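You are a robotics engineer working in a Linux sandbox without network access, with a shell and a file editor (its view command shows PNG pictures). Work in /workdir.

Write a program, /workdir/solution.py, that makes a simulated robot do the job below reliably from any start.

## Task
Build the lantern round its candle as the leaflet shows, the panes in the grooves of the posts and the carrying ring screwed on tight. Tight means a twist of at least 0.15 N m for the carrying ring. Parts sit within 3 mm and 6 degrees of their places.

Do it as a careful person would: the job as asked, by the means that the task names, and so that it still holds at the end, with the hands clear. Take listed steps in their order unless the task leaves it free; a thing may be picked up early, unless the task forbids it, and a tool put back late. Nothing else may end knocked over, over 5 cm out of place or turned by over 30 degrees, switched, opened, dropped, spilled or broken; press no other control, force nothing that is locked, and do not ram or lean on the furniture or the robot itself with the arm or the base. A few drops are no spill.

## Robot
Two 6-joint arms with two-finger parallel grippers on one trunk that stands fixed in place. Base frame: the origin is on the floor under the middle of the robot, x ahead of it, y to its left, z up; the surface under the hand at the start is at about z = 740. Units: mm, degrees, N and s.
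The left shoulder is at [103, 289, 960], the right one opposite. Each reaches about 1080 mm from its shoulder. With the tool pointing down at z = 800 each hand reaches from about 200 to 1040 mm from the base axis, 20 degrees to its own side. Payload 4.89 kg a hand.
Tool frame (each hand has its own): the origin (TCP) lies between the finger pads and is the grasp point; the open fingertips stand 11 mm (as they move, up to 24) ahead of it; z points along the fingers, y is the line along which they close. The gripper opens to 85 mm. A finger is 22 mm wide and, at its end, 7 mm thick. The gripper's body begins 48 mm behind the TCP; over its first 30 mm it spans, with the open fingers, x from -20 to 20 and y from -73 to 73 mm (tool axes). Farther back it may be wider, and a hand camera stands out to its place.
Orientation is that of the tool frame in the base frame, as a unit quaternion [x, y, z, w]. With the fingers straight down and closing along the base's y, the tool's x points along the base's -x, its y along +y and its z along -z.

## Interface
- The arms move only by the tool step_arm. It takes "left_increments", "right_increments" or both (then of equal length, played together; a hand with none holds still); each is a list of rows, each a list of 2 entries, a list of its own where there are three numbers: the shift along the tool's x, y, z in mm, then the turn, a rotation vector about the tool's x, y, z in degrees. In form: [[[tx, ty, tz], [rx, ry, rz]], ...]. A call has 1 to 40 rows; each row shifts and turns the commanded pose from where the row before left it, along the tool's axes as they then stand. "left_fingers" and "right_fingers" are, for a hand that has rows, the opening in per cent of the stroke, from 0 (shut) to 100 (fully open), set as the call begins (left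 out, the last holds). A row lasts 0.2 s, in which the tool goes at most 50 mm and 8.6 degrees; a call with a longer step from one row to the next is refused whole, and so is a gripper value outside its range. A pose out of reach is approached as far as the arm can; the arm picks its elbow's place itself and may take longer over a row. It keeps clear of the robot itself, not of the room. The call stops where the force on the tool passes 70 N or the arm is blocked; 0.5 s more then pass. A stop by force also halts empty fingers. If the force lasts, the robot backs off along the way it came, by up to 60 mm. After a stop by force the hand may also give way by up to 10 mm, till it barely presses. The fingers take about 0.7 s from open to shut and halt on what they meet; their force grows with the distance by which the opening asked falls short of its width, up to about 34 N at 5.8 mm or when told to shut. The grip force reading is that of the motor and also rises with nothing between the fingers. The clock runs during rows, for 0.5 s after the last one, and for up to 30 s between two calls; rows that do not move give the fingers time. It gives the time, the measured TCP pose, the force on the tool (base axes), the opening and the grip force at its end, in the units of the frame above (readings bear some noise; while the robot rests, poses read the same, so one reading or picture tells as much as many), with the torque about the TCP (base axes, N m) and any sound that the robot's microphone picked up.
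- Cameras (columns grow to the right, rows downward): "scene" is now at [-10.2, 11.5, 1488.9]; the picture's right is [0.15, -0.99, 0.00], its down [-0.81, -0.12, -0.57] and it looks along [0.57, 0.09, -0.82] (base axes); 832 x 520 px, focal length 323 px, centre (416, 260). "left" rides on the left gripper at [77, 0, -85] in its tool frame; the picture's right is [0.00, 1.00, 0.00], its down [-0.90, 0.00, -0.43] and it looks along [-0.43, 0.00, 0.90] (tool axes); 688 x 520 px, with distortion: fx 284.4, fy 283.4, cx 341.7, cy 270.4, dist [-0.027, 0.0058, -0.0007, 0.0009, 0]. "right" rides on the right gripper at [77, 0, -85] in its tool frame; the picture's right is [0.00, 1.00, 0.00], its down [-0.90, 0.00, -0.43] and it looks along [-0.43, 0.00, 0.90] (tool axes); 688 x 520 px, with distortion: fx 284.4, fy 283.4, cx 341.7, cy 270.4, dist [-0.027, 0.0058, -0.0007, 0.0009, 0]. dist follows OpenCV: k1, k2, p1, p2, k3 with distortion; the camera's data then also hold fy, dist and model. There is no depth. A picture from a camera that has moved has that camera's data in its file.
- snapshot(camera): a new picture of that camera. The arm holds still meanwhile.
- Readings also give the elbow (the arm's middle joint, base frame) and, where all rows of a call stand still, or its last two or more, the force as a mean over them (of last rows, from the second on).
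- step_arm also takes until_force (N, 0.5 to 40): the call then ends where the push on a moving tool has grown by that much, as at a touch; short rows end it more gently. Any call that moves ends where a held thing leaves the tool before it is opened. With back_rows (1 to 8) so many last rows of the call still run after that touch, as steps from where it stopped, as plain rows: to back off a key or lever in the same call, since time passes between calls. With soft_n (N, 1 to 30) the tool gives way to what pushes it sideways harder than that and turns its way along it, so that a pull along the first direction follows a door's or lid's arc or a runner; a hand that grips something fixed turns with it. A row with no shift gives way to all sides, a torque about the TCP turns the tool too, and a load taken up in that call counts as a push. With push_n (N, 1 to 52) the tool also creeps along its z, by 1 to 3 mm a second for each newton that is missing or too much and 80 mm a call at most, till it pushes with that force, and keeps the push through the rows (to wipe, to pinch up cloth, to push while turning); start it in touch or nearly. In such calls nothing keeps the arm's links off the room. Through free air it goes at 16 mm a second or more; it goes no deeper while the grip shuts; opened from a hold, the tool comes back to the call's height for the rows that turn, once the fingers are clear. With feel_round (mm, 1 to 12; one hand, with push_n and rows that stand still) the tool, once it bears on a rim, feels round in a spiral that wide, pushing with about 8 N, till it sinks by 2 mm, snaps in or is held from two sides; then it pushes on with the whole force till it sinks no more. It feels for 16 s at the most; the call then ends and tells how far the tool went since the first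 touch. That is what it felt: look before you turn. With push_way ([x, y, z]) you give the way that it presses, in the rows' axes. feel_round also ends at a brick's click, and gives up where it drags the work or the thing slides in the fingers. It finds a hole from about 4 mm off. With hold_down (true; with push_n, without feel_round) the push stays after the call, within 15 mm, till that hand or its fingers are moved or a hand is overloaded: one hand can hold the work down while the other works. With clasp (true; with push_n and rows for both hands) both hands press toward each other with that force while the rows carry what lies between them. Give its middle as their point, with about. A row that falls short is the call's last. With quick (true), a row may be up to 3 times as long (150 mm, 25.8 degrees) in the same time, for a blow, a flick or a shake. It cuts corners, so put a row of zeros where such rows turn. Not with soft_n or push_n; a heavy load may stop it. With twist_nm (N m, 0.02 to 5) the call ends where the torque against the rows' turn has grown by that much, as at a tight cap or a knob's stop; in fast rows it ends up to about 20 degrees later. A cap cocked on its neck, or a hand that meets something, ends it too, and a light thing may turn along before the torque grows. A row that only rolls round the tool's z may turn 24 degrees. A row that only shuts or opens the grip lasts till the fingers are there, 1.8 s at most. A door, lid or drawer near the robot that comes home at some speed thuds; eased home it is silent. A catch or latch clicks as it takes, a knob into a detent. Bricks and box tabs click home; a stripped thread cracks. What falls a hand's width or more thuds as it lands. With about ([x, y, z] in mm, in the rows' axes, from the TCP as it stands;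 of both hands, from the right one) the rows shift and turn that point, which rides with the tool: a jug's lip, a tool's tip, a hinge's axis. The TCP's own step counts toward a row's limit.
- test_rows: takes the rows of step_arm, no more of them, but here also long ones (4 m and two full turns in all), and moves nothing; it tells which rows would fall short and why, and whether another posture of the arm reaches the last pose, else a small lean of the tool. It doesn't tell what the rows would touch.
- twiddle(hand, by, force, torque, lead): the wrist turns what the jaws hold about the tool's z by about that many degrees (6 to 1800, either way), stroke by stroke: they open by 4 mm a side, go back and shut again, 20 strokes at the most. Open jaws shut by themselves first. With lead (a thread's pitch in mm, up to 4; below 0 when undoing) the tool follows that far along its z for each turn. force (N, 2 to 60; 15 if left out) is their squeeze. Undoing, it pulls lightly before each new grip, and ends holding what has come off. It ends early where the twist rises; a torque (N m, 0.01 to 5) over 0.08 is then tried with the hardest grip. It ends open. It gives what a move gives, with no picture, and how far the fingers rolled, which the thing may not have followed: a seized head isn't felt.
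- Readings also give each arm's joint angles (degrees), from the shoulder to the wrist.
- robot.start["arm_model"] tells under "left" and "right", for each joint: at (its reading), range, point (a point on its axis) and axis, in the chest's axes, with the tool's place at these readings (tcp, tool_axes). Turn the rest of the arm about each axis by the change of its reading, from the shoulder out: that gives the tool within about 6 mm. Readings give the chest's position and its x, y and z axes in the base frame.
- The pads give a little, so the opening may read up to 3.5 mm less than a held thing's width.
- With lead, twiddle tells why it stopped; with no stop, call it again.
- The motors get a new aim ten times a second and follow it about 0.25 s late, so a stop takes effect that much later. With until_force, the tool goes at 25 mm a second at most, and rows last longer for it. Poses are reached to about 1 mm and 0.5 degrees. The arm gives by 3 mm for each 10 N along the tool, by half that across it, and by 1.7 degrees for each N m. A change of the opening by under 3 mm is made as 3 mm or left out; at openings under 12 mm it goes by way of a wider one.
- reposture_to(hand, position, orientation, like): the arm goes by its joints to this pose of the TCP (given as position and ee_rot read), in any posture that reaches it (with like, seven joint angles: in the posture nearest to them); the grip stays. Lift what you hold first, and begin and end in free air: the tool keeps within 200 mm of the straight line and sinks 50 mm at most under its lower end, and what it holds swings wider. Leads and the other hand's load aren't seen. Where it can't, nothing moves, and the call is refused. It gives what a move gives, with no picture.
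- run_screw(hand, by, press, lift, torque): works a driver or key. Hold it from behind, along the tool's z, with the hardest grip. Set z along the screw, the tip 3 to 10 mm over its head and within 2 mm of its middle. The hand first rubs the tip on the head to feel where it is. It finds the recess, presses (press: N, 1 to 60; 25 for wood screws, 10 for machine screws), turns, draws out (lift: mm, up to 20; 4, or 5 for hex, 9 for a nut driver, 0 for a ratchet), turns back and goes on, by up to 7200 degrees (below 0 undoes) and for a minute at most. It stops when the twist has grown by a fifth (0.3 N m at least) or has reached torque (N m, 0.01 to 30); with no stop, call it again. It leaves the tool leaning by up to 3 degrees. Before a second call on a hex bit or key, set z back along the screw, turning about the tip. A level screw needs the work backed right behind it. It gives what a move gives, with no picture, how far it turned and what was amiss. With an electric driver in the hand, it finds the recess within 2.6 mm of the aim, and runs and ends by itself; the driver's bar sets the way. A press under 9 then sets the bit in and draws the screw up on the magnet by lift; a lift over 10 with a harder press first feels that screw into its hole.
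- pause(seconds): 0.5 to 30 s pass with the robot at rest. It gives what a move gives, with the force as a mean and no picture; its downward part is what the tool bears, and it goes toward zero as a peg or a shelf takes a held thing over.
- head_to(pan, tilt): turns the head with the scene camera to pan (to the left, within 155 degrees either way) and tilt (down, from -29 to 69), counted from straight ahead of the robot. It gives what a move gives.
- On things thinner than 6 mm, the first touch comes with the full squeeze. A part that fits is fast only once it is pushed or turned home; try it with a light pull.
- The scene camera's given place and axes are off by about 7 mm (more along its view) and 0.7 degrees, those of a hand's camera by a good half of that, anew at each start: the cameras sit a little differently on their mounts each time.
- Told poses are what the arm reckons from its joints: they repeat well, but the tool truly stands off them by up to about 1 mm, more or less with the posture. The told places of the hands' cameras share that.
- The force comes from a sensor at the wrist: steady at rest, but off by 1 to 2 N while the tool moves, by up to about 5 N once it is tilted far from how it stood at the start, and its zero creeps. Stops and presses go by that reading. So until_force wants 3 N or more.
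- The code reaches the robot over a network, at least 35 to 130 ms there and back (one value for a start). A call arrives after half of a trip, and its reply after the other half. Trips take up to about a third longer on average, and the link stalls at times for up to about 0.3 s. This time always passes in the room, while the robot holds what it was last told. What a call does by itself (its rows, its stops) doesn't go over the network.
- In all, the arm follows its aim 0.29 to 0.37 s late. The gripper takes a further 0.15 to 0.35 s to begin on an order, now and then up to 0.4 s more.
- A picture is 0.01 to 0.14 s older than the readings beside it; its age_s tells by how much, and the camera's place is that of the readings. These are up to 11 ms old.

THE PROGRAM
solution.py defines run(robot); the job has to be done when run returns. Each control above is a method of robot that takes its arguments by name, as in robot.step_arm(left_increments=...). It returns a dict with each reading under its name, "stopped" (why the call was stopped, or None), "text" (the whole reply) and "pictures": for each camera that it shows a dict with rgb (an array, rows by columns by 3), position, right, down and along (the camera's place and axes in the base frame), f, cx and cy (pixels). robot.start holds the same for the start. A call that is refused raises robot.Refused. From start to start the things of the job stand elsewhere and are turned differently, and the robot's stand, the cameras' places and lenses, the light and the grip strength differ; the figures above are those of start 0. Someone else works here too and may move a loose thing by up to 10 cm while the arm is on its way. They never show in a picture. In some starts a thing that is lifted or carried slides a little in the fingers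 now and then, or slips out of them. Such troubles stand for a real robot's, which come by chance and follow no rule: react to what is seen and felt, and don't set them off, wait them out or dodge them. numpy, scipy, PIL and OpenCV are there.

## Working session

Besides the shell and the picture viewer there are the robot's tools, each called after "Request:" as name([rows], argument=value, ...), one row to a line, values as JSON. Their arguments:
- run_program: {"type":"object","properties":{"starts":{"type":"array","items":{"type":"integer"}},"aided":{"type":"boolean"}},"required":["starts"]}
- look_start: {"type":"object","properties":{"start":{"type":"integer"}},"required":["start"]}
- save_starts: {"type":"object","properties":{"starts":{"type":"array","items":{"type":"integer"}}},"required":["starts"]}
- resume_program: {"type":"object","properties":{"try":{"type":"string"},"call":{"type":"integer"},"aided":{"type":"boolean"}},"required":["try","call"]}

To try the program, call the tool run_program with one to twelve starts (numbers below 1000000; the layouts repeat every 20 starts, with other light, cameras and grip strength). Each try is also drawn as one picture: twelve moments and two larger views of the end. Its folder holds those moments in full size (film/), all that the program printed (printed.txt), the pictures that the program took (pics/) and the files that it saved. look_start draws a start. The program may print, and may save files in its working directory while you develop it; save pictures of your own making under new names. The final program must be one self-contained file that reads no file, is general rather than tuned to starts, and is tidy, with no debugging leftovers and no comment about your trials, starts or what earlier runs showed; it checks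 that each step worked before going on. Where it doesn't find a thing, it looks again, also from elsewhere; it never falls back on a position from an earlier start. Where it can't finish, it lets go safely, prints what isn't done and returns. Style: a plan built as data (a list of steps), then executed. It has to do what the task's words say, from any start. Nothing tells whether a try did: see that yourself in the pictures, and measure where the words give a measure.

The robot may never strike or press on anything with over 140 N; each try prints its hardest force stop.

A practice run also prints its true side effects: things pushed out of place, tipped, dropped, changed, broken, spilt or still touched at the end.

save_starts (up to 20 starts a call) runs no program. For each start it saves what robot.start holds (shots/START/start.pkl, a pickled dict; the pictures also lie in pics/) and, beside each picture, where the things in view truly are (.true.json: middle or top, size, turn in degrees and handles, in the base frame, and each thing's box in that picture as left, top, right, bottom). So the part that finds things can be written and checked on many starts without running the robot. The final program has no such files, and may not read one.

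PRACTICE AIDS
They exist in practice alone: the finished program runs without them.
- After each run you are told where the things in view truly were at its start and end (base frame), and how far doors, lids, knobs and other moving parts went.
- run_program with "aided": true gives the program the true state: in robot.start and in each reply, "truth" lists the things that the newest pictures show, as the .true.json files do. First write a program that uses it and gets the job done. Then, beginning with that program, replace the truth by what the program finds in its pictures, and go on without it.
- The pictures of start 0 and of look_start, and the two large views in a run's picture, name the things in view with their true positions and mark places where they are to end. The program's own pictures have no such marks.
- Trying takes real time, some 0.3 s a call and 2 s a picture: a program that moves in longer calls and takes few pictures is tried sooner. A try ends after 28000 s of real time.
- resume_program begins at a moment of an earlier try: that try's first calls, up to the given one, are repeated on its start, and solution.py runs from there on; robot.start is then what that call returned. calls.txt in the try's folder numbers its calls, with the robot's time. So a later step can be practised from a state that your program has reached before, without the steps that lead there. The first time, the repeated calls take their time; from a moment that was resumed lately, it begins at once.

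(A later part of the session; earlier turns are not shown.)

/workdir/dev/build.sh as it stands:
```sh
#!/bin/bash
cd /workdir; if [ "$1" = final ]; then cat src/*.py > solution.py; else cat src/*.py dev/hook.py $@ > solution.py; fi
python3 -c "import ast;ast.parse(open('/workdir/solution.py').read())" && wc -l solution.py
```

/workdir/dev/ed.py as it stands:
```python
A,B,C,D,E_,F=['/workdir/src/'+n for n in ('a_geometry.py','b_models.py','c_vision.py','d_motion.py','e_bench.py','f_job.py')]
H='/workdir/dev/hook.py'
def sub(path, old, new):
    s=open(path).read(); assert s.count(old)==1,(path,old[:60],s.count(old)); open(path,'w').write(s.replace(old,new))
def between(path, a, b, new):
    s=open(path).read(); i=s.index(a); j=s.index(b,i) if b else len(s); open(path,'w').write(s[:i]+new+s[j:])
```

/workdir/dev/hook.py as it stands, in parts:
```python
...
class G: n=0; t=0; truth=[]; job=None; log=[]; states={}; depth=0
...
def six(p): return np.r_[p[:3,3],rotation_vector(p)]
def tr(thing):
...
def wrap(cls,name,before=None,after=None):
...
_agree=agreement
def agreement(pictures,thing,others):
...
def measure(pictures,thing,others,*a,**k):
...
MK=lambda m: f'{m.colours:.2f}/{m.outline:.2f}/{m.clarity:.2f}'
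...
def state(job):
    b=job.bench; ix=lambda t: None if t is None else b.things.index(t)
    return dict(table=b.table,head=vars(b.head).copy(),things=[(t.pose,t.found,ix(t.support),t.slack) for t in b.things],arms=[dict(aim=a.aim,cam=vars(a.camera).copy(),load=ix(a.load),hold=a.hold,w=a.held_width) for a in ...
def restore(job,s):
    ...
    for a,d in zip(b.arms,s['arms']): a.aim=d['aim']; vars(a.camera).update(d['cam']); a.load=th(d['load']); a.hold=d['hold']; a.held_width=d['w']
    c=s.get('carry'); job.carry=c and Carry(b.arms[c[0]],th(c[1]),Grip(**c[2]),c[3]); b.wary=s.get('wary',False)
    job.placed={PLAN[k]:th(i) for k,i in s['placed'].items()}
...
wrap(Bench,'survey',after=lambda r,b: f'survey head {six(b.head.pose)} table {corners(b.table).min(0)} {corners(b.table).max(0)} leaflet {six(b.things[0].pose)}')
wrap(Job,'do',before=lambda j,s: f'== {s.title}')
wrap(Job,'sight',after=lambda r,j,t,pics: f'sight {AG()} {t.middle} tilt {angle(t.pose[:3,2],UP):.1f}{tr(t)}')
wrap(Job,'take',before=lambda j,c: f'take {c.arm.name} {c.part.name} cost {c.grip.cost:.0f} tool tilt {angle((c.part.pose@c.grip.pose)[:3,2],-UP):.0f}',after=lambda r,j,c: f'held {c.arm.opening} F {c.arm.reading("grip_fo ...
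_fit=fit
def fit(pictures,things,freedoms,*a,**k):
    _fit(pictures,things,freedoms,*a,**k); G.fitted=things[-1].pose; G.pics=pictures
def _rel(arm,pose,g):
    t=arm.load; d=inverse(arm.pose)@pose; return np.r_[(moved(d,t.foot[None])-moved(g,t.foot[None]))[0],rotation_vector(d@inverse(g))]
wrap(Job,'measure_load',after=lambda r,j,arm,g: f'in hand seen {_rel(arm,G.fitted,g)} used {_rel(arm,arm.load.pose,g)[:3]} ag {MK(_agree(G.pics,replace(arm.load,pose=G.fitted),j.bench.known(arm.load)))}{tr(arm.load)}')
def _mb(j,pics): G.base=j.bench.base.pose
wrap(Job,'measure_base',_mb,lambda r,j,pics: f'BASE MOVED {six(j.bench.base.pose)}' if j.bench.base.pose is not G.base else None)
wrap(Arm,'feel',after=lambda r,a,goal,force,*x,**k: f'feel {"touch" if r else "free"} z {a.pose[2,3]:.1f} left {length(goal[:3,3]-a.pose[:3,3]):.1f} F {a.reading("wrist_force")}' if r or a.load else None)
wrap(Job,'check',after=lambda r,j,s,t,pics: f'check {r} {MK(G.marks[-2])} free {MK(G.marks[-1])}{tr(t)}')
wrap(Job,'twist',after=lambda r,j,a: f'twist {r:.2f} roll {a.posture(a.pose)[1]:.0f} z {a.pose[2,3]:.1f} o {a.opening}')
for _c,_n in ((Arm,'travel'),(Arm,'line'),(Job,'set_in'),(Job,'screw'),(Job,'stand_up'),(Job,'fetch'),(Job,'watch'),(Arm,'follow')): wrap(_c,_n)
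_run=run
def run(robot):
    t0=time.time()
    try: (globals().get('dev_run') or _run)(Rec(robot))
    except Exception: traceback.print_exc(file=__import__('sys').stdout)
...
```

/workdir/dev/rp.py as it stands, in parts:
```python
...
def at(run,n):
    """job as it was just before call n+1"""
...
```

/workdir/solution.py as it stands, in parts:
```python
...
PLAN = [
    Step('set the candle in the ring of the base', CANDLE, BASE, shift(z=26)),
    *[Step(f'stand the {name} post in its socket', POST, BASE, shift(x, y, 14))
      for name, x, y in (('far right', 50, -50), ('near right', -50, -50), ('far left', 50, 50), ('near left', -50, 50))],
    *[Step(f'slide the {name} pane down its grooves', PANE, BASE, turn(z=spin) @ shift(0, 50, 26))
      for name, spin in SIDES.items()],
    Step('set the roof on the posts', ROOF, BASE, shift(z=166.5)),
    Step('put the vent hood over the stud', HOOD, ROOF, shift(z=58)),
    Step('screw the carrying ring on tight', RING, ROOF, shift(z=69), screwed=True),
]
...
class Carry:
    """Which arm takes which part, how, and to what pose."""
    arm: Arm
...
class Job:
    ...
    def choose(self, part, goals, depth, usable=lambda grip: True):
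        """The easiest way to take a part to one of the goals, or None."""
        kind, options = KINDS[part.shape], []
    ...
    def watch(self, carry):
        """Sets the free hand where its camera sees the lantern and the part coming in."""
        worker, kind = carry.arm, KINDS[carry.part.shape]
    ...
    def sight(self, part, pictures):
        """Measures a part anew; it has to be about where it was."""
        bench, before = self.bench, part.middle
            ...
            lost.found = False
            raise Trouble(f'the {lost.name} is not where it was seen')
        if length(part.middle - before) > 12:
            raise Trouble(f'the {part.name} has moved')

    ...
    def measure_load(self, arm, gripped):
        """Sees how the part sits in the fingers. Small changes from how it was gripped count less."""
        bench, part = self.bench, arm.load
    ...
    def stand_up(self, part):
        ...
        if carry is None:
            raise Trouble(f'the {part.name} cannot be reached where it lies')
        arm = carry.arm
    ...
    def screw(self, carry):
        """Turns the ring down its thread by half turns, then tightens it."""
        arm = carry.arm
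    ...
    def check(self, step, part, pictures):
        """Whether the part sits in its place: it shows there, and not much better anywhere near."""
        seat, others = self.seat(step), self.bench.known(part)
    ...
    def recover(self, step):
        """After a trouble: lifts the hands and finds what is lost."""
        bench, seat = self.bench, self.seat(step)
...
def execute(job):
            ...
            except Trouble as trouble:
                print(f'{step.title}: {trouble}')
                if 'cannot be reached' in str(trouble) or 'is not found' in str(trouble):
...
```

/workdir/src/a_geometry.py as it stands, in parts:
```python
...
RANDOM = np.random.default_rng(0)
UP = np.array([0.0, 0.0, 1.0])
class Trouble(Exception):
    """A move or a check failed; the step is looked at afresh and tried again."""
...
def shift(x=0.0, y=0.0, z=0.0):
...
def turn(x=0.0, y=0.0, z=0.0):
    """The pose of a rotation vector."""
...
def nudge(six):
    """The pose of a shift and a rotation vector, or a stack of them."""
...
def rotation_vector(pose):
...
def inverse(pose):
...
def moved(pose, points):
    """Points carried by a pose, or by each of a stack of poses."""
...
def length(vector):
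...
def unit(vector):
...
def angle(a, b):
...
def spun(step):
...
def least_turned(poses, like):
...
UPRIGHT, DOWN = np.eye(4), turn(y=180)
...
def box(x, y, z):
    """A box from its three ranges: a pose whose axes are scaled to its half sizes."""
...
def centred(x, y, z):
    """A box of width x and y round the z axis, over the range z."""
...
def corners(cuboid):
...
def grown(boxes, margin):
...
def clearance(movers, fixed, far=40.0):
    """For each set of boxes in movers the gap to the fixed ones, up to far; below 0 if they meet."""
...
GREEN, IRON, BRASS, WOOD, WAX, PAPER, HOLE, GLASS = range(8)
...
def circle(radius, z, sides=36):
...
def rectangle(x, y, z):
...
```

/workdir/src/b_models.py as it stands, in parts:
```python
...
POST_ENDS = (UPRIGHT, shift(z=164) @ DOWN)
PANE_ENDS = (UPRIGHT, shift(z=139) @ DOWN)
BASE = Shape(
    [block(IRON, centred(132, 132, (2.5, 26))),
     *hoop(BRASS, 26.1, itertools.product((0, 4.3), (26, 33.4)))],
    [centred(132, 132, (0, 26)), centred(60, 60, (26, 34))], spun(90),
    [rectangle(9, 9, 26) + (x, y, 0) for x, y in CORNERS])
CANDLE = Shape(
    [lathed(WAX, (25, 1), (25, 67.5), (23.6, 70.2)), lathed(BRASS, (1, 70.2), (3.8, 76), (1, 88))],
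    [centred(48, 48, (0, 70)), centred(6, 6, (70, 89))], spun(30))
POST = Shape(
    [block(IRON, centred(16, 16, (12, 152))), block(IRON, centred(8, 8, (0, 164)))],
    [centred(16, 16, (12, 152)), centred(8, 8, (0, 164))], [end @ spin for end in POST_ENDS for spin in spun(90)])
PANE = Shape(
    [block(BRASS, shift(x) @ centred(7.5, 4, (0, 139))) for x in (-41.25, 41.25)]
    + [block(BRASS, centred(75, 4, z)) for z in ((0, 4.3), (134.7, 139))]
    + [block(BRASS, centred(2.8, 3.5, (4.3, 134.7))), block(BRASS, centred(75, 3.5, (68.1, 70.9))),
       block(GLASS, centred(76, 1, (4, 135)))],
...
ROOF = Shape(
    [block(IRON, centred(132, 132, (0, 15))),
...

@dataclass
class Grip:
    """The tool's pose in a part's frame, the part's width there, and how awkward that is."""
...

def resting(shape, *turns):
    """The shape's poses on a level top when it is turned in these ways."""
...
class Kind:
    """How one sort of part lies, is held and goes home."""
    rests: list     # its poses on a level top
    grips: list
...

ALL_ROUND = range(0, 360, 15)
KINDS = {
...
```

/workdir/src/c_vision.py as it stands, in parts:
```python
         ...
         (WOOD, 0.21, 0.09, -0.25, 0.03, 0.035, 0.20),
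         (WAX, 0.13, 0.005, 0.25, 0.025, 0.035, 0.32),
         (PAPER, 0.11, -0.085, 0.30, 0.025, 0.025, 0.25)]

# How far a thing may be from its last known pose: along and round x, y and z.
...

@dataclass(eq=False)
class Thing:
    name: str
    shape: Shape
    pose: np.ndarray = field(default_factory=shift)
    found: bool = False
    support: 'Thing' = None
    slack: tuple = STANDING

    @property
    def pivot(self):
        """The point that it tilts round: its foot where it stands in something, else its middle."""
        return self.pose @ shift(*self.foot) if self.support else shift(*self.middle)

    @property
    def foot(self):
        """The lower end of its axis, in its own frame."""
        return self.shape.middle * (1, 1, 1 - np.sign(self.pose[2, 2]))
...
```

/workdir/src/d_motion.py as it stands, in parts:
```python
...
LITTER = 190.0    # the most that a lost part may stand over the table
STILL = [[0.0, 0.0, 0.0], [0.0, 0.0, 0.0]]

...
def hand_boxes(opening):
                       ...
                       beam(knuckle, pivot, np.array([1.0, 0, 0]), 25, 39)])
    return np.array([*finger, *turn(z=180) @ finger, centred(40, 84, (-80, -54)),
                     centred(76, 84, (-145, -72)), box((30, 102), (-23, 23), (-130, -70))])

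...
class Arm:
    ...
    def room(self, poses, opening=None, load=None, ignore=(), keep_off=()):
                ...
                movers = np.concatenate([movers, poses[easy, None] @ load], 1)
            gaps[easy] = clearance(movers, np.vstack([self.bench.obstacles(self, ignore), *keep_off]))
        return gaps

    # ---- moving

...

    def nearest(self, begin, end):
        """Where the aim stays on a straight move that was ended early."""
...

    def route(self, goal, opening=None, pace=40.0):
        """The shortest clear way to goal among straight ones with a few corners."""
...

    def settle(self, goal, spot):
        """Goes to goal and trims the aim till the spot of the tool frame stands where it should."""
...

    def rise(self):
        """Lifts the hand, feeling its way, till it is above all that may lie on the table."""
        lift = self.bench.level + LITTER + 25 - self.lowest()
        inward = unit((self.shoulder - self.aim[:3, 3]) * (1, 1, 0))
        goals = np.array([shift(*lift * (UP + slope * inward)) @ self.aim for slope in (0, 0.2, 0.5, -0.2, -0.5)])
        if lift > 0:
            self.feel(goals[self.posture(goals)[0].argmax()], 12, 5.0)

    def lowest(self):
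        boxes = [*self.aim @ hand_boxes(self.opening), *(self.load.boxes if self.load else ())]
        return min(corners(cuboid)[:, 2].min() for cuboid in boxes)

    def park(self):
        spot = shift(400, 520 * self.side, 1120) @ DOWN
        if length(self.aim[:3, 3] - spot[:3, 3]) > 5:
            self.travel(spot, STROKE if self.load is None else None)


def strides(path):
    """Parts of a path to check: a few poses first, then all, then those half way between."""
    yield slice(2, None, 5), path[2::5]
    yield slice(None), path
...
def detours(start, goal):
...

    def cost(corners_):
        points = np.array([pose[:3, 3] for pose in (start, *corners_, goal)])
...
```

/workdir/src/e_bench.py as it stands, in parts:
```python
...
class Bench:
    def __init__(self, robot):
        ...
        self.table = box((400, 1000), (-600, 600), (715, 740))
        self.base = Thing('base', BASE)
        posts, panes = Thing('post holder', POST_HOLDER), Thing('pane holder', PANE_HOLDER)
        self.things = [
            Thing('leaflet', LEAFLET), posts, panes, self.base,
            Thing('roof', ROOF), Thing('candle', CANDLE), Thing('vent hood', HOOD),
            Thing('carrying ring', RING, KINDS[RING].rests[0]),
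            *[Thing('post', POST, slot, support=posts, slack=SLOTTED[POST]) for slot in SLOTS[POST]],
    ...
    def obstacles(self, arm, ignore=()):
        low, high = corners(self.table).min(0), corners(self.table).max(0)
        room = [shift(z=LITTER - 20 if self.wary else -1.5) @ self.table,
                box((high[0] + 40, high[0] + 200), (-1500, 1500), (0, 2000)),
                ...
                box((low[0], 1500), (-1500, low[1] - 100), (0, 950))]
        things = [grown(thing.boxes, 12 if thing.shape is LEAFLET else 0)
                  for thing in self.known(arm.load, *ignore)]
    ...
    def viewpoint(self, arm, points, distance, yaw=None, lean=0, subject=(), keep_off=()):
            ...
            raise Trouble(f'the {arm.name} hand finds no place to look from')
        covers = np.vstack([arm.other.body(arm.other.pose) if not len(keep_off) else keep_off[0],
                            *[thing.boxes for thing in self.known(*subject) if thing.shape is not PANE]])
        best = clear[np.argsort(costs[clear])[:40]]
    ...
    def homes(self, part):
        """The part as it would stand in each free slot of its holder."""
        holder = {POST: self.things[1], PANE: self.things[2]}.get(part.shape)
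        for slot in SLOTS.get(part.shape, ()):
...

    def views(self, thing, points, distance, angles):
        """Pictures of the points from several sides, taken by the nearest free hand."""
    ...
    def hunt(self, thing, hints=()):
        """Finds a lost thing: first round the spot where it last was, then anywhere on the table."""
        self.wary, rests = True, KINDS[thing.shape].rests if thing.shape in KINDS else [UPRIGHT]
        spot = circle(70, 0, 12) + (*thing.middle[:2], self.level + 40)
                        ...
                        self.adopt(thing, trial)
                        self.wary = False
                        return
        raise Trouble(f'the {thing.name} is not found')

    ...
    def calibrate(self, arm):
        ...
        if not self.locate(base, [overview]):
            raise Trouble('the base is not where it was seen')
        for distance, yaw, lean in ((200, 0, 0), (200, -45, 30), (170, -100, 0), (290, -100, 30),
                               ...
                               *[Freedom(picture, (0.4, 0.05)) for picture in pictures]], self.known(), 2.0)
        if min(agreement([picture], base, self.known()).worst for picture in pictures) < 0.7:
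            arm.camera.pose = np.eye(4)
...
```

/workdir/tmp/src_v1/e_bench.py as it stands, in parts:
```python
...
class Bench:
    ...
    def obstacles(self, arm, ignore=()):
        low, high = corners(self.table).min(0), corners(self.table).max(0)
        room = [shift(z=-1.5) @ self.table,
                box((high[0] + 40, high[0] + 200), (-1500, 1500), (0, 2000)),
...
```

```bash
cd /workdir; python3 - <<'E'
exec(open('/workdir/dev/ed.py').read())
# ---- vision
sub(C,"         (WAX, 0.13, 0.005, 0.25, 0.025, 0.035, 0.32),\n","         (WAX, 0.13, 0.005, 0.25, 0.025, 0.035, 0.32),\n         (WAX, 0.14, 0.08, -0.45, 0.025, 0.04, 0.30),\n")
# ---- motion
sub(D,"""centred(40, 84, (-80, -54)),
                     centred(76, 84, (-145, -72)), box((30, 102), (-23, 23), (-130, -70))])""",
"""centred(40, 84, (-80, -54)), centred(76, 84, (-145, -72)),
                     box((-58, -30), (-19, 19), (-128, -81)), box((30, 102), (-23, 23), (-130, -70))])""")
sub(D,"STILL = [","PARKING = [(400, 520, 1120), (330, 700, 1120), (130, 720, 1150)]\nSTILL = [")
between(D,"    # ---- moving","    def nearest(",'''    def carried(self):
        """The boxes of the held part in the tool frame."""
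        return self.hold @ self.load.shape.boxes if self.load else None

    # ---- moving

    def play(self, path, opening=None, rest=0, **guard):
        """Plays tool poses as rows; tells why they were stopped, if they were."""
        steps = inverse(np.array([self.aim, *path[:-1]])) @ path
        rows = [[step[:3, 3].tolist(), rotation_vector(step).tolist()] for step in steps] + [STILL] * rest
        if opening is not None:
            guard[f'{self.name}_fingers'] = float(np.clip(100 * opening / STROKE, 0, 100))
        for first in range(0, len(rows), 40):
            reply = self.bench.call('step_arm', **{f'{self.name}_increments': rows[first:first + 40]}, **guard)
            if reply['stopped'] or 'out of reach' in reply['text']:
                return reply['stopped'] or 'its aim is out of reach'
        return None

    def follow(self, path, opening=None, rest=0, **guard):
        """Moves along tool poses; tells whether the guard ended the move."""
        begin, stopped = self.aim, self.play(path, opening, rest, **guard)
        felt = bool(stopped and guard and 'out of reach' not in stopped)
        self.aim = self.nearest(begin, path[-1]) if felt else self.pose if stopped else path[-1]
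        if not stopped and not guard and length(self.reading('wrist_force')) > 25:
            self.retrace(begin, path)
            stopped = 'it pressed on something'
        error = inverse(self.aim) @ self.pose
        astray = max(length(error[:3, 3]) / 3.5, length(rotation_vector(error)) / 2)
        if astray > 1:
            self.aim = self.pose
        self.check_load(stopped)
        if stopped and not felt or not stopped and astray > 3:
            raise Trouble(f'the {self.name} arm was stopped: {stopped or "it fell short"}')
        return felt

    def retrace(self, begin, path):
        """Backs along the path to well before where the tool is held up."""
        back = np.array([*path[::-1], begin])
        reached = length(back[:, :3, 3] - self.pose[:3, 3]).argmin()
        far = reached + np.argmax(np.append(length(back[reached:-1, :3, 3] - self.pose[:3, 3]) > 25, True))
        self.aim = self.pose if self.play(back[:far + 1]) else back[far]

''')
between(D,"    def route(","    def settle(",'''    def route(self, goal, opening=None):
        """The shortest clear way to goal among straight ones with a few corners."""
        load, opening = self.carried(), max(self.opening, opening or 0)
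        ends = np.array([self.aim, goal])
        snug = np.minimum(self.room(ends, opening, load), 8) - 1
        for stops in detours(*ends) if snug[1] > -5 else ():
            path = np.vstack([self.leg(a, b, 25.0 if self.load else 40.0)
                              for a, b in itertools.pairwise([self.aim, *stops, goal])])
            from_ends = length(path[:, None, :3, 3] - ends[:, :3, 3])
            slack = np.where(snug > -99, np.maximum(from_ends - 60, 0) / 6, 200 * (from_ends > 40))
            needed = np.minimum(16, (snug + slack).min(1))
            if all((self.room(poses, opening, load) >= needed[some]).all() for some, poses in strides(path)):
                return path
        raise Trouble(f'the {self.name} arm finds no clear way')

    def travel(self, goal, opening=None, **guard):
        """Goes to goal round all that is known; the other arm makes way if need be."""
        try:
            path = self.route(goal, opening)
        except Trouble:
            self.other.park(self.body(swept(self.aim, goal, np.linspace(0, 1, 6))))
            path = self.route(goal, opening)
        if self.follow(path, opening, rest=1, **guard):
            self.line(self.aim @ shift(z=-20))
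            raise Trouble(f'the {self.name} hand met something')
        self.aim = swept(self.aim, self.pose, [0.25])[0]
        if length(self.aim[:3, 3] - goal[:3, 3]) > 1.5:
            self.line(goal, rest=1)

''')
between(D,"    def rise(self):","def strides(",'''    def rise(self):
        """Lifts the hand, feeling its way, till it is above all that may lie on the table."""
        boxes = [*self.aim @ hand_boxes(self.opening), *(self.load.boxes if self.load else ())]
        lift = self.bench.level + LITTER + 15 - min(corners(cuboid)[:, 2].min() for cuboid in boxes)
        if lift > 5:
            ways = np.vstack([UP, circle(0.25, 1, 8), circle(0.6, 1, 8)])
            paths = np.array([[shift(*lift * share * way) @ self.aim for share in (0.15, 0.3, 0.5, 0.75, 1)]
                              for way in ways])
            gaps = self.room(paths.reshape(-1, 4, 4), load=self.carried()).reshape(len(ways), -1).min(1)
            self.feel(paths[np.minimum(gaps, 3).argmax(), -1], 12, 5.0)

    def park(self, keep_off=()):
        """Goes to the first of its waiting places that is clear."""
        spots = np.array([shift(x, y * self.side, z) @ DOWN for x, y, z in PARKING])
        spot = spots[np.minimum(self.room(spots, STROKE, self.carried(), keep_off=keep_off), 30).argmax()]
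        if length(self.aim[:3, 3] - spot[:3, 3]) > 5:
            opening = None if self.load else STROKE
            self.follow(self.route(spot, opening), opening)


''')
between(D,"    def cost(corners_):",None,'''    def cost(stops):
        points = np.array([pose[:3, 3] for pose in (start, *stops, goal)])
        return length(np.diff(points, axis=0)).sum() + 25 * len(stops)

    def beside(pose):
        return shift(*RANDOM.normal(0, 25, 2), RANDOM.uniform(0, 40)) @ pose if RANDOM.random() < 0.4 else pose

    heights = sorted({start[2, 3] + rise for rise in (0, 25, 60, 110, 170, 250, 340)}
                     | {goal[2, 3] + rise for rise in (0, 25, 60, 110)})
    ways = [[]] + [at_height(start, z) + at_height(goal, z) for z in heights]
    for z in RANDOM.choice(heights, 300):
        corner = (start, goal)[RANDOM.integers(2)].copy()
        mix = RANDOM.uniform(-0.1, 1.1)
        corner[:2, 3] = mix * start[:2, 3] + (1 - mix) * goal[:2, 3] + RANDOM.normal(0, 80, 2)
        corner[2, 3] = z
        first, last = beside(start), beside(goal)
        stops = [first, *at_height(first, z), *[corner][:RANDOM.integers(3)], *at_height(last, z), last]
        ways.append([stop for stop in stops if stop is not start and stop is not goal])
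    return sorted(ways, key=cost)
''')
sub(D,"*[corner][:RANDOM.integers(3)],","*[corner] * (RANDOM.random() < 0.7),")
sub(D,"""            gaps[easy] = clearance(movers, np.vstack([self.bench.obstacles(self, ignore), *keep_off]))""",
"""            fixed = np.vstack([self.bench.obstacles(self, ignore), np.reshape(keep_off, (-1, 4, 4))])
            gaps[easy] = np.concatenate([clearance(movers[k:k + 200], fixed) for k in range(0, len(movers), 200)])""")
# ---- bench
sub(E_,"""        room = [shift(z=LITTER - 20 if self.wary else -1.5) @ self.table,""","""        room = [shift(z=-1.5) @ self.table,""")
sub(E_,"""        things = [grown(thing.boxes, 12""","""        if self.wary:
            room += [shift(z=LITTER - 20) @ self.table, self.base.pose @ centred(150, 150, (0, 290))]
        things = [grown(thing.boxes, 12""")
sub(E_,"""        covers = np.vstack([arm.other.body(arm.other.pose) if not len(keep_off) else keep_off[0],
                            *[thing.boxes for thing in self.known(*subject) if thing.shape is not PANE]])""",
"""        covers = np.vstack([keep_off[0] if len(keep_off) else arm.other.body(arm.other.pose),
                            *[thing.boxes for thing in self.known(*subject)]])""")
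sub(E_,"if min(agreement([picture], base, self.known()).worst for picture in pictures) < 0.7:","if sorted(agreement([picture], base, self.known()).worst for picture in pictures)[1] < 0.6:")
sub(E_,'''        """Finds a lost thing: first round the spot where it last was, then anywhere on the table."""
        self.wary, rests = True, KINDS''','''        """Finds a lost thing: first round the spot where it last was, then anywhere on the table."""
        rests = KINDS''')
sub(E_,"                        self.wary = False\n","")
# ---- models
between(B,"@dataclass\nclass Grip","def resting(",'''@dataclass(eq=False)
class Grip:
    """The tool's pose in a part's frame, the part's width there, and how awkward that is."""
    pose: np.ndarray
    width: float
    cost: float


def grips(width, spins, height, leans=(0,), backs=(0,), aside=0, ends=(UPRIGHT,), cost=0):
    """Grips on a spot at that height: the tool leans from the part's axis, stands back from the spot and aside."""
    return [Grip(end @ shift(z=height) @ turn(z=spin) @ DOWN @ turn(y=sign * lean) @ shift(-sign * aside, 0, -back),
                 width, cost + 2 * lean + 12 * back)
            for end, spin, lean, back in itertools.product(ends, spins, leans, backs)
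            for sign in ((1, -1) if lean else (1,))]


''')
between(B,"ALL_ROUND =",None,'''ALL_ROUND, FOUR_WAYS, TWO_WAYS = range(0, 360, 15), range(0, 360, 90), (0, 180)
PANE_EDGES = ([end @ shift(x) for end in PANE_ENDS for x in (0, -22, 22)]
              + [shift(z=z) @ turn(y=side) @ shift(z=-94) for side in (-90, 90) for z in (25, 69.5, 114)])
KINDS = {
    CANDLE: Kind([UPRIGHT, *resting(CANDLE, turn(y=90))],
                 grips(50, ALL_ROUND, 56) + grips(50, ALL_ROUND, 48, (20, 45, 65, 90), (4, 12)),
                 gape=20, reach=65, depth=7.5, mouth=5, push=5, play=(1.5, 0.8, 4, 0.5, 2, 0.1)),
    POST: Kind(resting(POST, turn(y=90)),
               grips(16, FOUR_WAYS, 129, ends=POST_ENDS)
               + grips(16, FOUR_WAYS, 135, (20, 45, 65), (0, 8, 14, 18, 20, 22), 5, POST_ENDS)
               + grips(16, FOUR_WAYS, 135, (90,), (0, 8, 14, 17, 19), 0, POST_ENDS)
               + grips(16, FOUR_WAYS, 92, (65, 90), (0, 8, 14, 17, 19), 0, POST_ENDS),
               gape=18, reach=75, depth=12, mouth=6, push=5, play=(1.5, 0.8, 4, 0.2, 1.5, 0.03)),
    PANE: Kind(resting(PANE, turn(x=90)),
               grips(4, TWO_WAYS, 130, ends=PANE_ENDS)
               + grips(4, TWO_WAYS, 130, (0, 25, 50), (0, 9, 17), ends=PANE_EDGES, cost=80),
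               gape=13, reach=50, depth=152, mouth=19, push=6, play=(2, 0.8, 3, 0.3, 1.5, 0.2)),
    ROOF: Kind([UPRIGHT], grips(34, ALL_ROUND, 64) + grips(34, ALL_ROUND, 51, (15, 30), (13, 17), -4),
               gape=18, reach=55, depth=12, mouth=6, push=8, play=(1.5, 0.8, 3, 0.5, 2, 3)),
    HOOD: Kind([UPRIGHT], grips(52, ALL_ROUND, 5, backs=(17,)) + grips(52, ALL_ROUND, 5, (15, 30), (17.5, 19), -6),
               gape=18, reach=40, depth=18, mouth=10, push=5, play=(1.5, 0.8, 2, 1, 2, 0.1)),
    RING: Kind(resting(RING, UPRIGHT, turn(y=102.6) @ turn(z=90)),
               grips(7, TWO_WAYS, 39)
               + [grip for leans, aside in (((57, 67, 78), 6.3), ((90, 103), 0), ((120, 138), -6.3))
                  for grip in grips(38, (90, 270), 29, leans, (17.5, 18.5, 19.5), aside)],
               gape=16, reach=50, depth=4, mouth=3, push=3, play=(1.5, 0.8, 2, 0.3, 3, 0.2)),
}
''')
sub(B,"    rests: list     # its poses on a level top","    rests: list     # its poses on a level top, the handiest first")
sub(E_,"KINDS[RING].rests[0]","KINDS[RING].rests[1]")
E
cat > src/f_job.py <<'E'


# ---------------------------------------------------------------- the plan

@dataclass(eq=False)
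class Step:
    title: str
    shape: Shape
    seat: Shape          # the part that its place is measured from
    place: np.ndarray
    screwed: bool = False


POST_PLACES = {'far right': (50, -50), 'near right': (-50, -50), 'far left': (50, 50), 'near left': (-50, 50)}
PANE_PLACES = {'right': 180, 'far': -90, 'near': 90, 'left': 0}
PLAN = [
    Step('set the candle in the ring of the base', CANDLE, BASE, shift(z=26)),
    *[Step(f'stand the {name} post in its socket', POST, BASE, shift(x, y, 14))
      for name, (x, y) in POST_PLACES.items()],
    *[Step(f'slide the {name} pane down its grooves', PANE, BASE, turn(z=spin) @ shift(0, 50, 26))
      for name, spin in PANE_PLACES.items()],
    Step('set the roof on the posts', ROOF, BASE, shift(z=166.5)),
    Step('put the vent hood over the stud', HOOD, ROOF, shift(z=58)),
    Step('screw the carrying ring on tight', RING, ROOF, shift(z=69), screwed=True),
]
ATTEMPTS = 8      # for each step
THREAD = 4.0      # how far the ring stands over its place before it is turned
TIGHT = 0.27      # N m
# Where to aim a part, along and across the fingers' faces, try after try.
PROBES = [(0, 0), (0, 1.5), (0, -1.5), (1.5, 0), (-1.5, 0), (1.8, 1.8), (-1.8, -1.8), (1.8, -1.8), (-1.8, 1.8),
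          (0, 3), (0, -3), (3.2, 0), (-3.2, 0)]


# ---------------------------------------------------------------- handling parts

@dataclass
class Carry:
    """Which arm takes which part, how, and to what pose."""
    arm: Arm
    part: Thing
    grip: Grip
    goal: np.ndarray = None

    @property
    def kind(self):
        return KINDS[self.part.shape]

    @property
    def opening(self):
        return min(STROKE, self.grip.width + self.kind.gape)

    def gaps(self, tools, lift=0.0):
        """The hand's least clearance at each tool pose: shut, open, drawn back and lifted."""
        ignore = [self.part, self.arm.other]
        gaps = self.arm.room(tools, self.grip.width, ignore=ignore)
        for poses in (tools, tools @ shift(z=-self.kind.reach), shift(z=lift / 2) @ tools, shift(z=lift) @ tools):
            fine = gaps > 0
            gaps[fine] = np.minimum(gaps[fine], self.arm.room(poses[fine], self.opening, ignore=ignore))
        return gaps


class Hands:
    """Takes parts up, passes them from hand to hand and lowers them."""

    def __init__(self, bench):
        self.bench, self.carry, self.misses = bench, None, []

    @property
    def holding(self):
        return self.carry is not None and self.carry.arm.load is not None

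    # ---- choosing how

    def takes(self, part, width=None):
        """The ways to take a part as it lies, each with its cost, the easiest first."""
        if self.holding:
            return [(0, self.carry)] if width in (None, self.carry.grip.width) else []
        ways, all_grips = [], KINDS[part.shape].grips
        for arm, size in itertools.product(self.bench.arms, {width or grip.width for grip in all_grips}):
            choices = [grip for grip in all_grips if grip.width == size and (part.pose @ grip.pose)[2, 2] < 0.3]
            tools = part.pose @ np.reshape([grip.pose for grip in choices], (-1, 4, 4))
            gaps = Carry(arm, part, Grip(UPRIGHT, size, 0)).gaps(tools, 30)
            costs = (np.abs(arm.posture(tools)[1]) / 4 + angle(tools[:, :3, 2], -UP) + 8 * np.maximum(0, 10 - gaps)
                     + length(part.middle - arm.shoulder) / 4)
            for missed in [tool for other, tool in self.misses if other is arm and len(tools)]:
                costs += 200 * np.exp(-length(rotation_vector(inverse(missed) @ tools)) / 30)
            ways += [(cost + grip.cost, Carry(arm, part, grip))
                     for cost, grip, gap in zip(costs, choices, gaps) if gap > 2]
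        return sorted(ways, key=lambda way: way[0])

    def aim(self, carry, goals, depth):
        """The cost of the best of the goals for this grip, and that goal."""
        take, puts = carry.part.pose @ carry.grip.pose, goals @ carry.grip.pose
        gaps = np.full(len(puts), -99.0)
        downward = puts[:, 2, 2] < 0.1
        gaps[downward] = carry.gaps(puts[downward], depth + 14)
        costs = (length(rotation_vector(inverse(take) @ puts)) / 3 + length(puts[:, :3, 3] - take[:3, 3]) / 4
                 + np.abs(carry.arm.posture(puts)[1]) / 6 + 50 * (1 - np.abs(puts[:, 1, 1]))
                 + 8 * np.maximum(0, 10 - gaps) + np.where(gaps > 2, 0, np.inf))
        return costs.min(), goals[costs.argmin()]

    def choose(self, part, goals, depth, width=None):
        """The easiest way to take a part to one of the goals, or None."""
        best, least = None, np.inf
        for cost, carry in self.takes(part, width)[:120]:
            if cost < least:
                extra, goal = self.aim(carry, goals, depth)
                if cost + extra < least:
                    best, least = replace(carry, goal=goal), cost + extra
        return best

    # ---- taking

    def sight(self, part, pictures):
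        """Measures a part anew; it has to be about where it was."""
        bench, before, holder = self.bench, part.middle, part.support
        holder_seen = holder in bench.holders.values() and bench.locate(holder, pictures)
        if not bench.locate(part, pictures):
            lost = holder if holder in bench.holders.values() and not holder_seen else part
            lost.found = False
            raise Trouble(f'the {lost.name} is not where it was seen')
        if length(part.middle - before) > 12:
            raise Trouble(f'the {part.name} has moved')

    def approach(self, carry):
        """Looks at the part from above and from near, then stands before it with open fingers."""
        bench, arm, part, back = self.bench, carry.arm, carry.part, shift(z=-carry.kind.reach)
        near = part.pose @ carry.grip.pose @ back
        height = max(45, bench.level + 230 - near[2, 3])
        hovers = np.array([shift(z=height * share) @ near @ shift(0, aside, -extra)
                           for share, extra in ((1, 0), (0.6, 40), (0.3, 50), (0, 50), (0, 0)) for aside in (25, -25, 0)])
        arm.travel(hovers[np.minimum(arm.room(hovers, carry.opening, ignore=[arm.other]), 15).argmax()], carry.opening)
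        above = bench.picture(arm)
        self.sight(part, [above])
        bench.review([above], part, part.support, bench.base, bench.leaflet)
        arm.travel(part.pose @ carry.grip.pose @ back, until_force=10)
        self.sight(part, [above, bench.picture(arm)])
        arm.settle(part.pose @ carry.grip.pose @ back, np.array([0, 0, 15.0]))

    def grasp(self, carry):
        arm, part, grip = carry.arm, carry.part, carry.grip
        try:
            self.approach(carry)
            before, tool = arm.aim, part.pose @ grip.pose
            blocked = arm.feel(before @ shift(z=carry.kind.reach), 6) and length((arm.pose - tool)[:3, 3]) > 4
            seen = inverse(arm.pose) @ tool
            if not blocked:
                arm.grip(0)
            if blocked or abs(arm.opening - grip.width + 0.5) > 2.5:
                arm.grip(carry.opening)
                arm.line(before)
                raise Trouble(f'the fingers do not shut on the {part.name}')
        except Trouble:
            self.misses.append((arm, part.pose @ grip.pose))
            raise
        arm.hold = shift(seen[0, 3], 0, seen[2, 3]) @ turn(y=rotation_vector(seen)[1]) @ inverse(grip.pose)
        arm.load, arm.held_width, self.misses = part, arm.opening, []

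    def take(self, carry):
        arm, part, held = carry.arm, carry.part, self.holding
        self.carry = carry
        if not held:
            self.grasp(carry)
            way = part.pose[:3, 2] * np.sign(part.pose[2, 2]) if part.support else UP
            part.support = None
            arm.line(shift(*30 * way) @ arm.aim, 6.0)

    def let_go(self, carry):
        arm = carry.arm
        arm.load = None
        arm.grip(carry.opening)
        arm.line(arm.aim @ shift(z=-carry.kind.reach), 12.0)

    # ---- lowering

    def measure_load(self, arm, pictures, gripped):
        """Sees how the part sits in the fingers. Small changes from how it was gripped count less."""
        bench, part, play = self.bench, arm.load, KINDS[arm.load.shape].play
        pose, marks = measure(pictures, part, bench.known(part), play, arm.pose)
        if marks.worst < 0.6:
            wide, wide_marks = measure(pictures, part, bench.known(part), np.multiply(play, (4, 1, 2, 1, 4, 1)), arm.pose)
            pose = wide if wide_marks.merit > 1.3 * marks.merit else pose
        part.pose = pose
        fit(pictures, [bench.base, part],
            [Freedom(part, play, arm.pose), *[Freedom(picture, (0.8, 0.1)) for picture in pictures]], bench.known(), 2.0)
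        was = arm.pose @ gripped
        was = shift(z=part.middle[2] - moved(was, part.shape.middle[None])[0, 2]) @ was
        change = length(np.diff(moved(np.array([was, part.pose]), part.foot[None]), axis=0)).item()
        part.pose = swept(was, part.pose, [change ** 2 / (change ** 2 + 1.8 ** 2)])[0]
        arm.hold = inverse(arm.pose) @ part.pose

    def lower(self, carry, goal, probe, depth):
        """Lowers the held part into goal; where it meets a rim it is lifted again. Tells whether it went in."""
        arm, kind = carry.arm, carry.kind
        home = goal @ inverse(arm.hold)
        across = unit(home[:3, 1] * (1, 1, 0))
        home = shift(*probe[0] * np.cross(UP, across) + probe[1] * across) @ home
        arm.line(shift(z=depth + 10) @ home, 12.0)
        arm.settle(shift(z=depth + 4) @ home, moved(arm.hold, carry.part.foot[None])[0])
        if not arm.feel(shift(z=-4 - min(depth, kind.mouth)) @ arm.aim, 3, 1.2):
            arm.feel(shift(z=home[2, 3] - 5 - arm.aim[2, 3]) @ arm.aim, kind.push, np.clip(depth / 6, 1, 5))
        if arm.pose[2, 3] - home[2, 3] < np.clip(depth * 0.6, 2.4, 4):
            return True
        arm.line(shift(z=home[2, 3] + depth + 14 - arm.aim[2, 3]) @ arm.aim, 8.0)
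        return False

    def lay(self, part):
        """Sets a part down where there is room round it, in the handiest way that can be managed."""
        bench = self.bench
        spots = bench.free_spots(part)
        options = [(home.pose[None], home, 18) for home in bench.homes(part)]
        options += [((spots[:, None] @ spun(30) @ rest).reshape(-1, 4, 4), Thing(part.name, part.shape), 4)
                    for rest in KINDS[part.shape].rests if part.shape is not PANE]
        for places, home, depth in options:
            alike = part.shape.alike if home.support else [least_turned(part.shape.alike, UPRIGHT @ part.pose)]
            carry = self.choose(part, (places[:, None] @ part.shape.alike).reshape(-1, 4, 4), depth)
            if carry:
                break
        else:
            raise Trouble(f'the {part.name} cannot be reached where it lies')
        arm = carry.arm
        self.take(carry)
        gripped = arm.hold
        for probe in PROBES:
            arm.travel(shift(z=depth + 18) @ carry.goal @ inverse(arm.hold))
            self.measure_load(arm, [bench.picture(arm)], gripped)
            if self.lower(carry, carry.goal, probe, depth):
                break
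        else:
            raise Trouble(f'the {part.name} cannot be set down')
        self.let_go(carry)
        part.pose, part.support, part.slack = carry.goal, home.support, home.slack
        self.sight(part, [bench.picture(arm)])

    def hand_over(self, part, goals, depth):
        """Takes a part as it lies and passes it to the other hand, in a grip that suits the goals."""
        bench = self.bench
        for _, giver in self.takes(part)[:12]:
            meeting = self.meeting(giver, goals, depth)
            if meeting:
                break
        else:
            return False
        pose, taker = meeting
        self.take(giver)
        giver.arm.travel(pose @ inverse(giver.arm.hold))
        self.measure_load(giver.arm, [bench.picture(giver.arm)], giver.arm.hold)
        part.slack = TUMBLED
        self.grasp(taker)
        self.let_go(giver)
        self.carry = taker
        return True

    def meeting(self, giver, goals, depth):
        """A pose of the part in the air where the other hand can take it, and that hand's carry; or None."""
        bench, part, count = self.bench, giver.part, 1500
        poses = nudge(np.c_[RANDOM.uniform((380, -250, 300), (680, 250, 420), (count, 3)) + bench.level * UP,
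                            Rotation.random(count, 0).as_rotvec(degrees=True)]) @ shift(*-part.shape.middle)
        tools = poses @ giver.grip.pose
        poses = poses[(tools[:, 2, 2] < 0.3) & (giver.gaps(tools) > 30)]
        ways = []
        for grip in [grip for grip in giver.kind.grips if grip.cost == 0]:
            taker = Carry(giver.arm.other, part, grip)
            cost, taker.goal = self.aim(taker, goals, depth)
            tools = poses @ grip.pose
            costs = (angle(tools[:, :3, 2], -UP) + np.abs(taker.arm.posture(tools)[1]) / 3
                     + length(rotation_vector(inverse(part.pose) @ poses)) / 2 + cost)
            fine = np.isfinite(costs) & (tools[:, 2, 2] < 0.3) & (taker.gaps(tools) > 30)
            ways += [(cost, pose, taker) for cost, pose in zip(costs[fine], poses[fine])]
        for _, pose, taker in sorted(ways, key=lambda way: way[0])[:100]:
            gives, takes = (np.array([pose @ carry.grip.pose @ shift(z=-back) for back in (0, carry.kind.reach + 45)])
                            for carry in (giver, taker))
            if clearance(taker.arm.body(takes, taker.opening), giver.arm.body(gives, giver.opening)).min() > 12:
                return pose, taker
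        return None


# ---------------------------------------------------------------- the job

class Job:
    def __init__(self, robot):
        self.bench = Bench(robot)
        self.hands = Hands(self.bench)
        self.placed, self.lookout = {}, None

    def seat(self, step):
        return next(thing for thing in self.bench.things if thing.shape is step.seat)

    def places(self, step):
        """Every pose in which a part fills the step's place."""
        return self.seat(step).pose @ step.place @ (spun(2) if step.screwed else step.shape.alike)

    def watch(self, carry):
        """Sets the free hand where its camera sees the lantern and the part coming in."""
        bench, worker, watcher, kind = self.bench, carry.arm, carry.arm.other, carry.kind
        put, take = carry.goal @ carry.grip.pose, carry.part.pose @ carry.grip.pose
        over = shift(z=kind.depth + 14) @ put
        way = np.array([over, put, put @ shift(z=-kind.reach), take, take @ shift(z=-kind.reach),
                        *swept(shift(z=60) @ take, over, [0.3, 0.6, 0.8])])
        keep_off = grown(worker.body(way, carry.opening), 10)
        points = np.vstack([moved(bench.base.pose, rectangle(100, 100, z)) for z in (26, 170)]
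                           + [carry.goal[:3, 3] + circle(12, kind.depth + 10, 8)])
        if watcher.aim is not self.lookout or watcher.room(watcher.aim[None], keep_off=keep_off)[0] < 22:
            worker.park()
            subject = [carry.part, *self.placed.values(), bench.base]
            watcher.travel(bench.viewpoint(watcher, points, 290, -65 * watcher.side, 45, subject, keep_off), STROKE)
            self.lookout = watcher.aim

    def look_at_lantern(self, arm):
        """Pictures from both hands. Notes where the base stands if it has clearly shifted."""
        bench, base = self.bench, self.bench.base
        pictures = [bench.picture(arm), bench.picture(arm.other)]
        if bench.in_view(base, pictures) > 0.15:
            pose, marks = measure(pictures, base, bench.known(base))
            if marks.worst < 0.45:
                base.found = False
                raise Trouble('the base is not where it was seen')
            if length(moved(pose, base.shape.points) - moved(base.pose, base.shape.points))[:8].max() > 1.8:
                bench.move(base, pose)
        return pictures

    def fetch(self, step):
        """Gets a part for the step into a grip that can set it in, changing its lie or the hand if need be."""
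        bench, hands, depth = self.bench, self.hands, KINDS[step.shape].depth
        spare = [thing for thing in bench.things if thing.shape is step.shape and thing not in self.placed.values()]
        part = min(spare, key=lambda thing: (thing.support is not None, length(thing.middle - bench.base.middle)))
        goals = shift(z=THREAD) @ self.places(step)[::8] if step.screwed else self.places(step)
        for _ in range(4):
            carry = hands.choose(part, goals, depth, 7 if step.screwed else None)
            if carry:
                break
            if step.shape not in (PANE, POST) or not hands.hand_over(part, goals, depth):
                hands.lay(part)
        else:
            raise Trouble(f'no grip on the {part.name} suits its place')
        if step.screwed:
            carry.goal = goals[np.abs(carry.arm.posture(goals @ carry.grip.pose)[1] + 130).argmin()]
        self.watch(carry)
        hands.take(carry)
        return carry

    def set_in(self, step, carry):
        arm, seat, depth = carry.arm, self.seat(step), carry.kind.depth
        place, gripped = inverse(seat.pose) @ carry.goal, arm.hold
        across = (carry.goal @ carry.grip.pose)[:3, 1]
        aside = 0.6 * across * (across @ (carry.goal - seat.pose)[:3, 3]) * (step.shape is PANE or step.shape is POST)
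        for probe in PROBES:
            arm.travel(shift(*aside + UP * (depth + 14)) @ seat.pose @ place @ inverse(arm.hold))
            self.hands.measure_load(arm, self.look_at_lantern(arm), gripped)
            if self.hands.lower(carry, seat.pose @ place, probe, depth):
                return
        self.hands.lay(carry.part)
        raise Trouble(f'the {carry.part.name} does not go in')

    def screw(self, carry):
        """Turns the ring down its thread by half turns, then tightens it."""
        arm, ring = carry.arm, carry.part

        def roll(degrees, pace, sink=0.0, **guard):
            shares = np.linspace(0, 1, int(abs(degrees) / pace) + 2)[1:]
            return arm.follow(np.array([arm.aim @ shift(z=sink * f) @ turn(z=degrees * f) for f in shares]), **guard)

        arm.load, ring.support = None, self.seat(PLAN[-1])
        seated = roll(150 - arm.posture(arm.aim)[1], 12, 1.0, twist_nm=0.08)
        for _ in range(14):
            arm.grip(48)
            roll(-180 if arm.posture(arm.aim)[1] > 0 else 0, 22)
            loose = arm.reading('moment')[2]
            arm.grip(0)
            if seated or abs(arm.opening - carry.grip.width) > 3:
                break
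            seated = roll(180, 10, twist_nm=0.08)
        twists = [0, 0, 0]
        while seated and len(twists) < 28 and twists[-1] < TIGHT and np.mean(twists[-4:]) < 0.8 * TIGHT:
            roll(3, 1.6, rest=2)
            twists.append(arm.reading('moment')[2] - loose)
        ring.pose = arm.pose @ arm.hold
        return twists[-1] >= TIGHT or np.mean(twists[-4:]) >= 0.8 * TIGHT

    def seated(self, step, part):
        """The part as it would sit in the step's place."""
        return replace(part, pose=least_turned(self.places(step), part.pose), support=self.seat(step), slack=SEATED)

    def check(self, step, part, pictures):
        """Whether the part sits in its place: it shows there, and not much better anywhere near."""
        trial, others = self.seated(step, part), self.bench.known(part)
        there = measure(pictures, trial, others, reach=2.5)[1]
        near = measure(pictures, trial, others, TUMBLED, shift(*trial.middle))[1]
        if there.colours > 0.45 and there.outline > 0.3 and there.merit > 0.65 * near.merit:
            part.pose, part.support, part.slack = trial.pose, trial.support, trial.slack
            return True
        return False

    def do(self, step):
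        carry = self.fetch(step)
        self.set_in(step, carry)
        tight = not step.screwed or self.screw(carry)
        self.hands.let_go(carry)
        if not (self.check(step, carry.part, self.look_at_lantern(carry.arm)) and tight):
            carry.part.found, carry.part.support = False, None
            raise Trouble(f'the {carry.part.name} is not seen in its place')
        self.placed[step] = carry.part

    def recover(self, step):
        """After a trouble: lifts the hands and finds what is lost."""
        bench = self.bench
        lost = [thing for thing in bench.things if not thing.found and thing is not bench.leaflet]
        for thing in lost:
            for arm in bench.arms:
                arm.rise()
            hints = [self.seated(step, thing)] if thing.shape is step.shape else []
            bench.wary = True
            try:
                bench.hunt(thing, hints)
            finally:
                bench.wary = False
            if hints and thing.support is self.seat(step):
                self.placed[step] = thing


def run(robot):
    job = Job(robot)
    job.bench.survey()
    execute(job)


def execute(job):
    for step in PLAN:
        for _ in range(ATTEMPTS):
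            try:
                job.recover(step)
                if step not in job.placed:
                    job.do(step)
                break
            except Trouble as trouble:
                print(f'{step.title}: {trouble}')
                if 'cannot be reached' in str(trouble) or 'is not found' in str(trouble):
                    return
        else:
            return
    for arm in job.bench.arms:
        arm.park()
E
python3 - <<'E'
exec(open('/workdir/dev/ed.py').read())
sub(F,"            alike = part.shape.alike if home.support else [least_turned(part.shape.alike, UPRIGHT @ part.pose)]\n","")
sub(E_,"""        self.base = Thing('base', BASE)
        posts, panes = Thing('post holder', POST_HOLDER), Thing('pane holder', PANE_HOLDER)
""","""        self.base, self.leaflet = Thing('base', BASE), Thing('leaflet', LEAFLET)
        posts, panes = Thing('post holder', POST_HOLDER), Thing('pane holder', PANE_HOLDER)
        self.holders = {POST: posts, PANE: panes}
""")
sub(E_,"Thing('leaflet', LEAFLET), posts","self.leaflet, posts")
sub(E_,"{POST: self.things[1], PANE: self.things[2]}.get(part.shape)","self.holders.get(part.shape)")
sub(E_,"    def views(self",'''    def free_spots(self, part):
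        """A few spots of the table with room round them, near the part but away from where it lies."""
        spots = moved(self.table, np.c_[RANDOM.uniform(-0.8, 0.8, (400, 2)), np.ones(400)])
        spots = nudge(np.pad(spots, ((0, 0), (0, 3))))
        room = clearance(spots[:, None] @ centred(2, 2, (0, 200)), np.vstack([each.boxes for each in self.known(part)]),
                         part.shape.radius + 110)
        way = length((spots[:, :3, 3] - part.middle)[:, :2])
        fine = (room > part.shape.radius + 10) & (way > 50)
        return spots[fine][np.argsort((way / 4 + np.abs(spots[:, 0, 3] - 480) / 4 - room)[fine])[:24:4]]

    def views(self''')
s=open(H).read()
a=s.index("wrap(Job,'do'"); b=s.index("_run=run")
s=s[:a]+'''wrap(Job,'do',before=lambda j,s: f'== {s.title}')
wrap(Hands,'sight',after=lambda r,j,t,pics: f'sight {MK(G.marks[-1])} {t.middle} tilt {angle(t.pose[:3,2],UP):.1f}{tr(t)}')
wrap(Hands,'grasp',before=lambda j,c: f'take {c.arm.name} {c.part.name} cost {c.grip.cost:.0f} tool tilt {angle((c.part.pose@c.grip.pose)[:3,2],-UP):.0f}',after=lambda r,j,c: f'held {c.arm.opening} F {c.arm.reading("grip_force")} {six(c.arm.hold@c.grip.pose)}')
_fit=fit
def fit(pictures,things,freedoms,*a,**k):
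    _fit(pictures,things,freedoms,*a,**k); G.fitted=things[-1].pose; G.pics=pictures
def _rel(arm,pose,g):
    t=arm.load; d=inverse(arm.pose)@pose; return np.r_[(moved(d,t.foot[None])-moved(g,t.foot[None]))[0],rotation_vector(d@inverse(g))]
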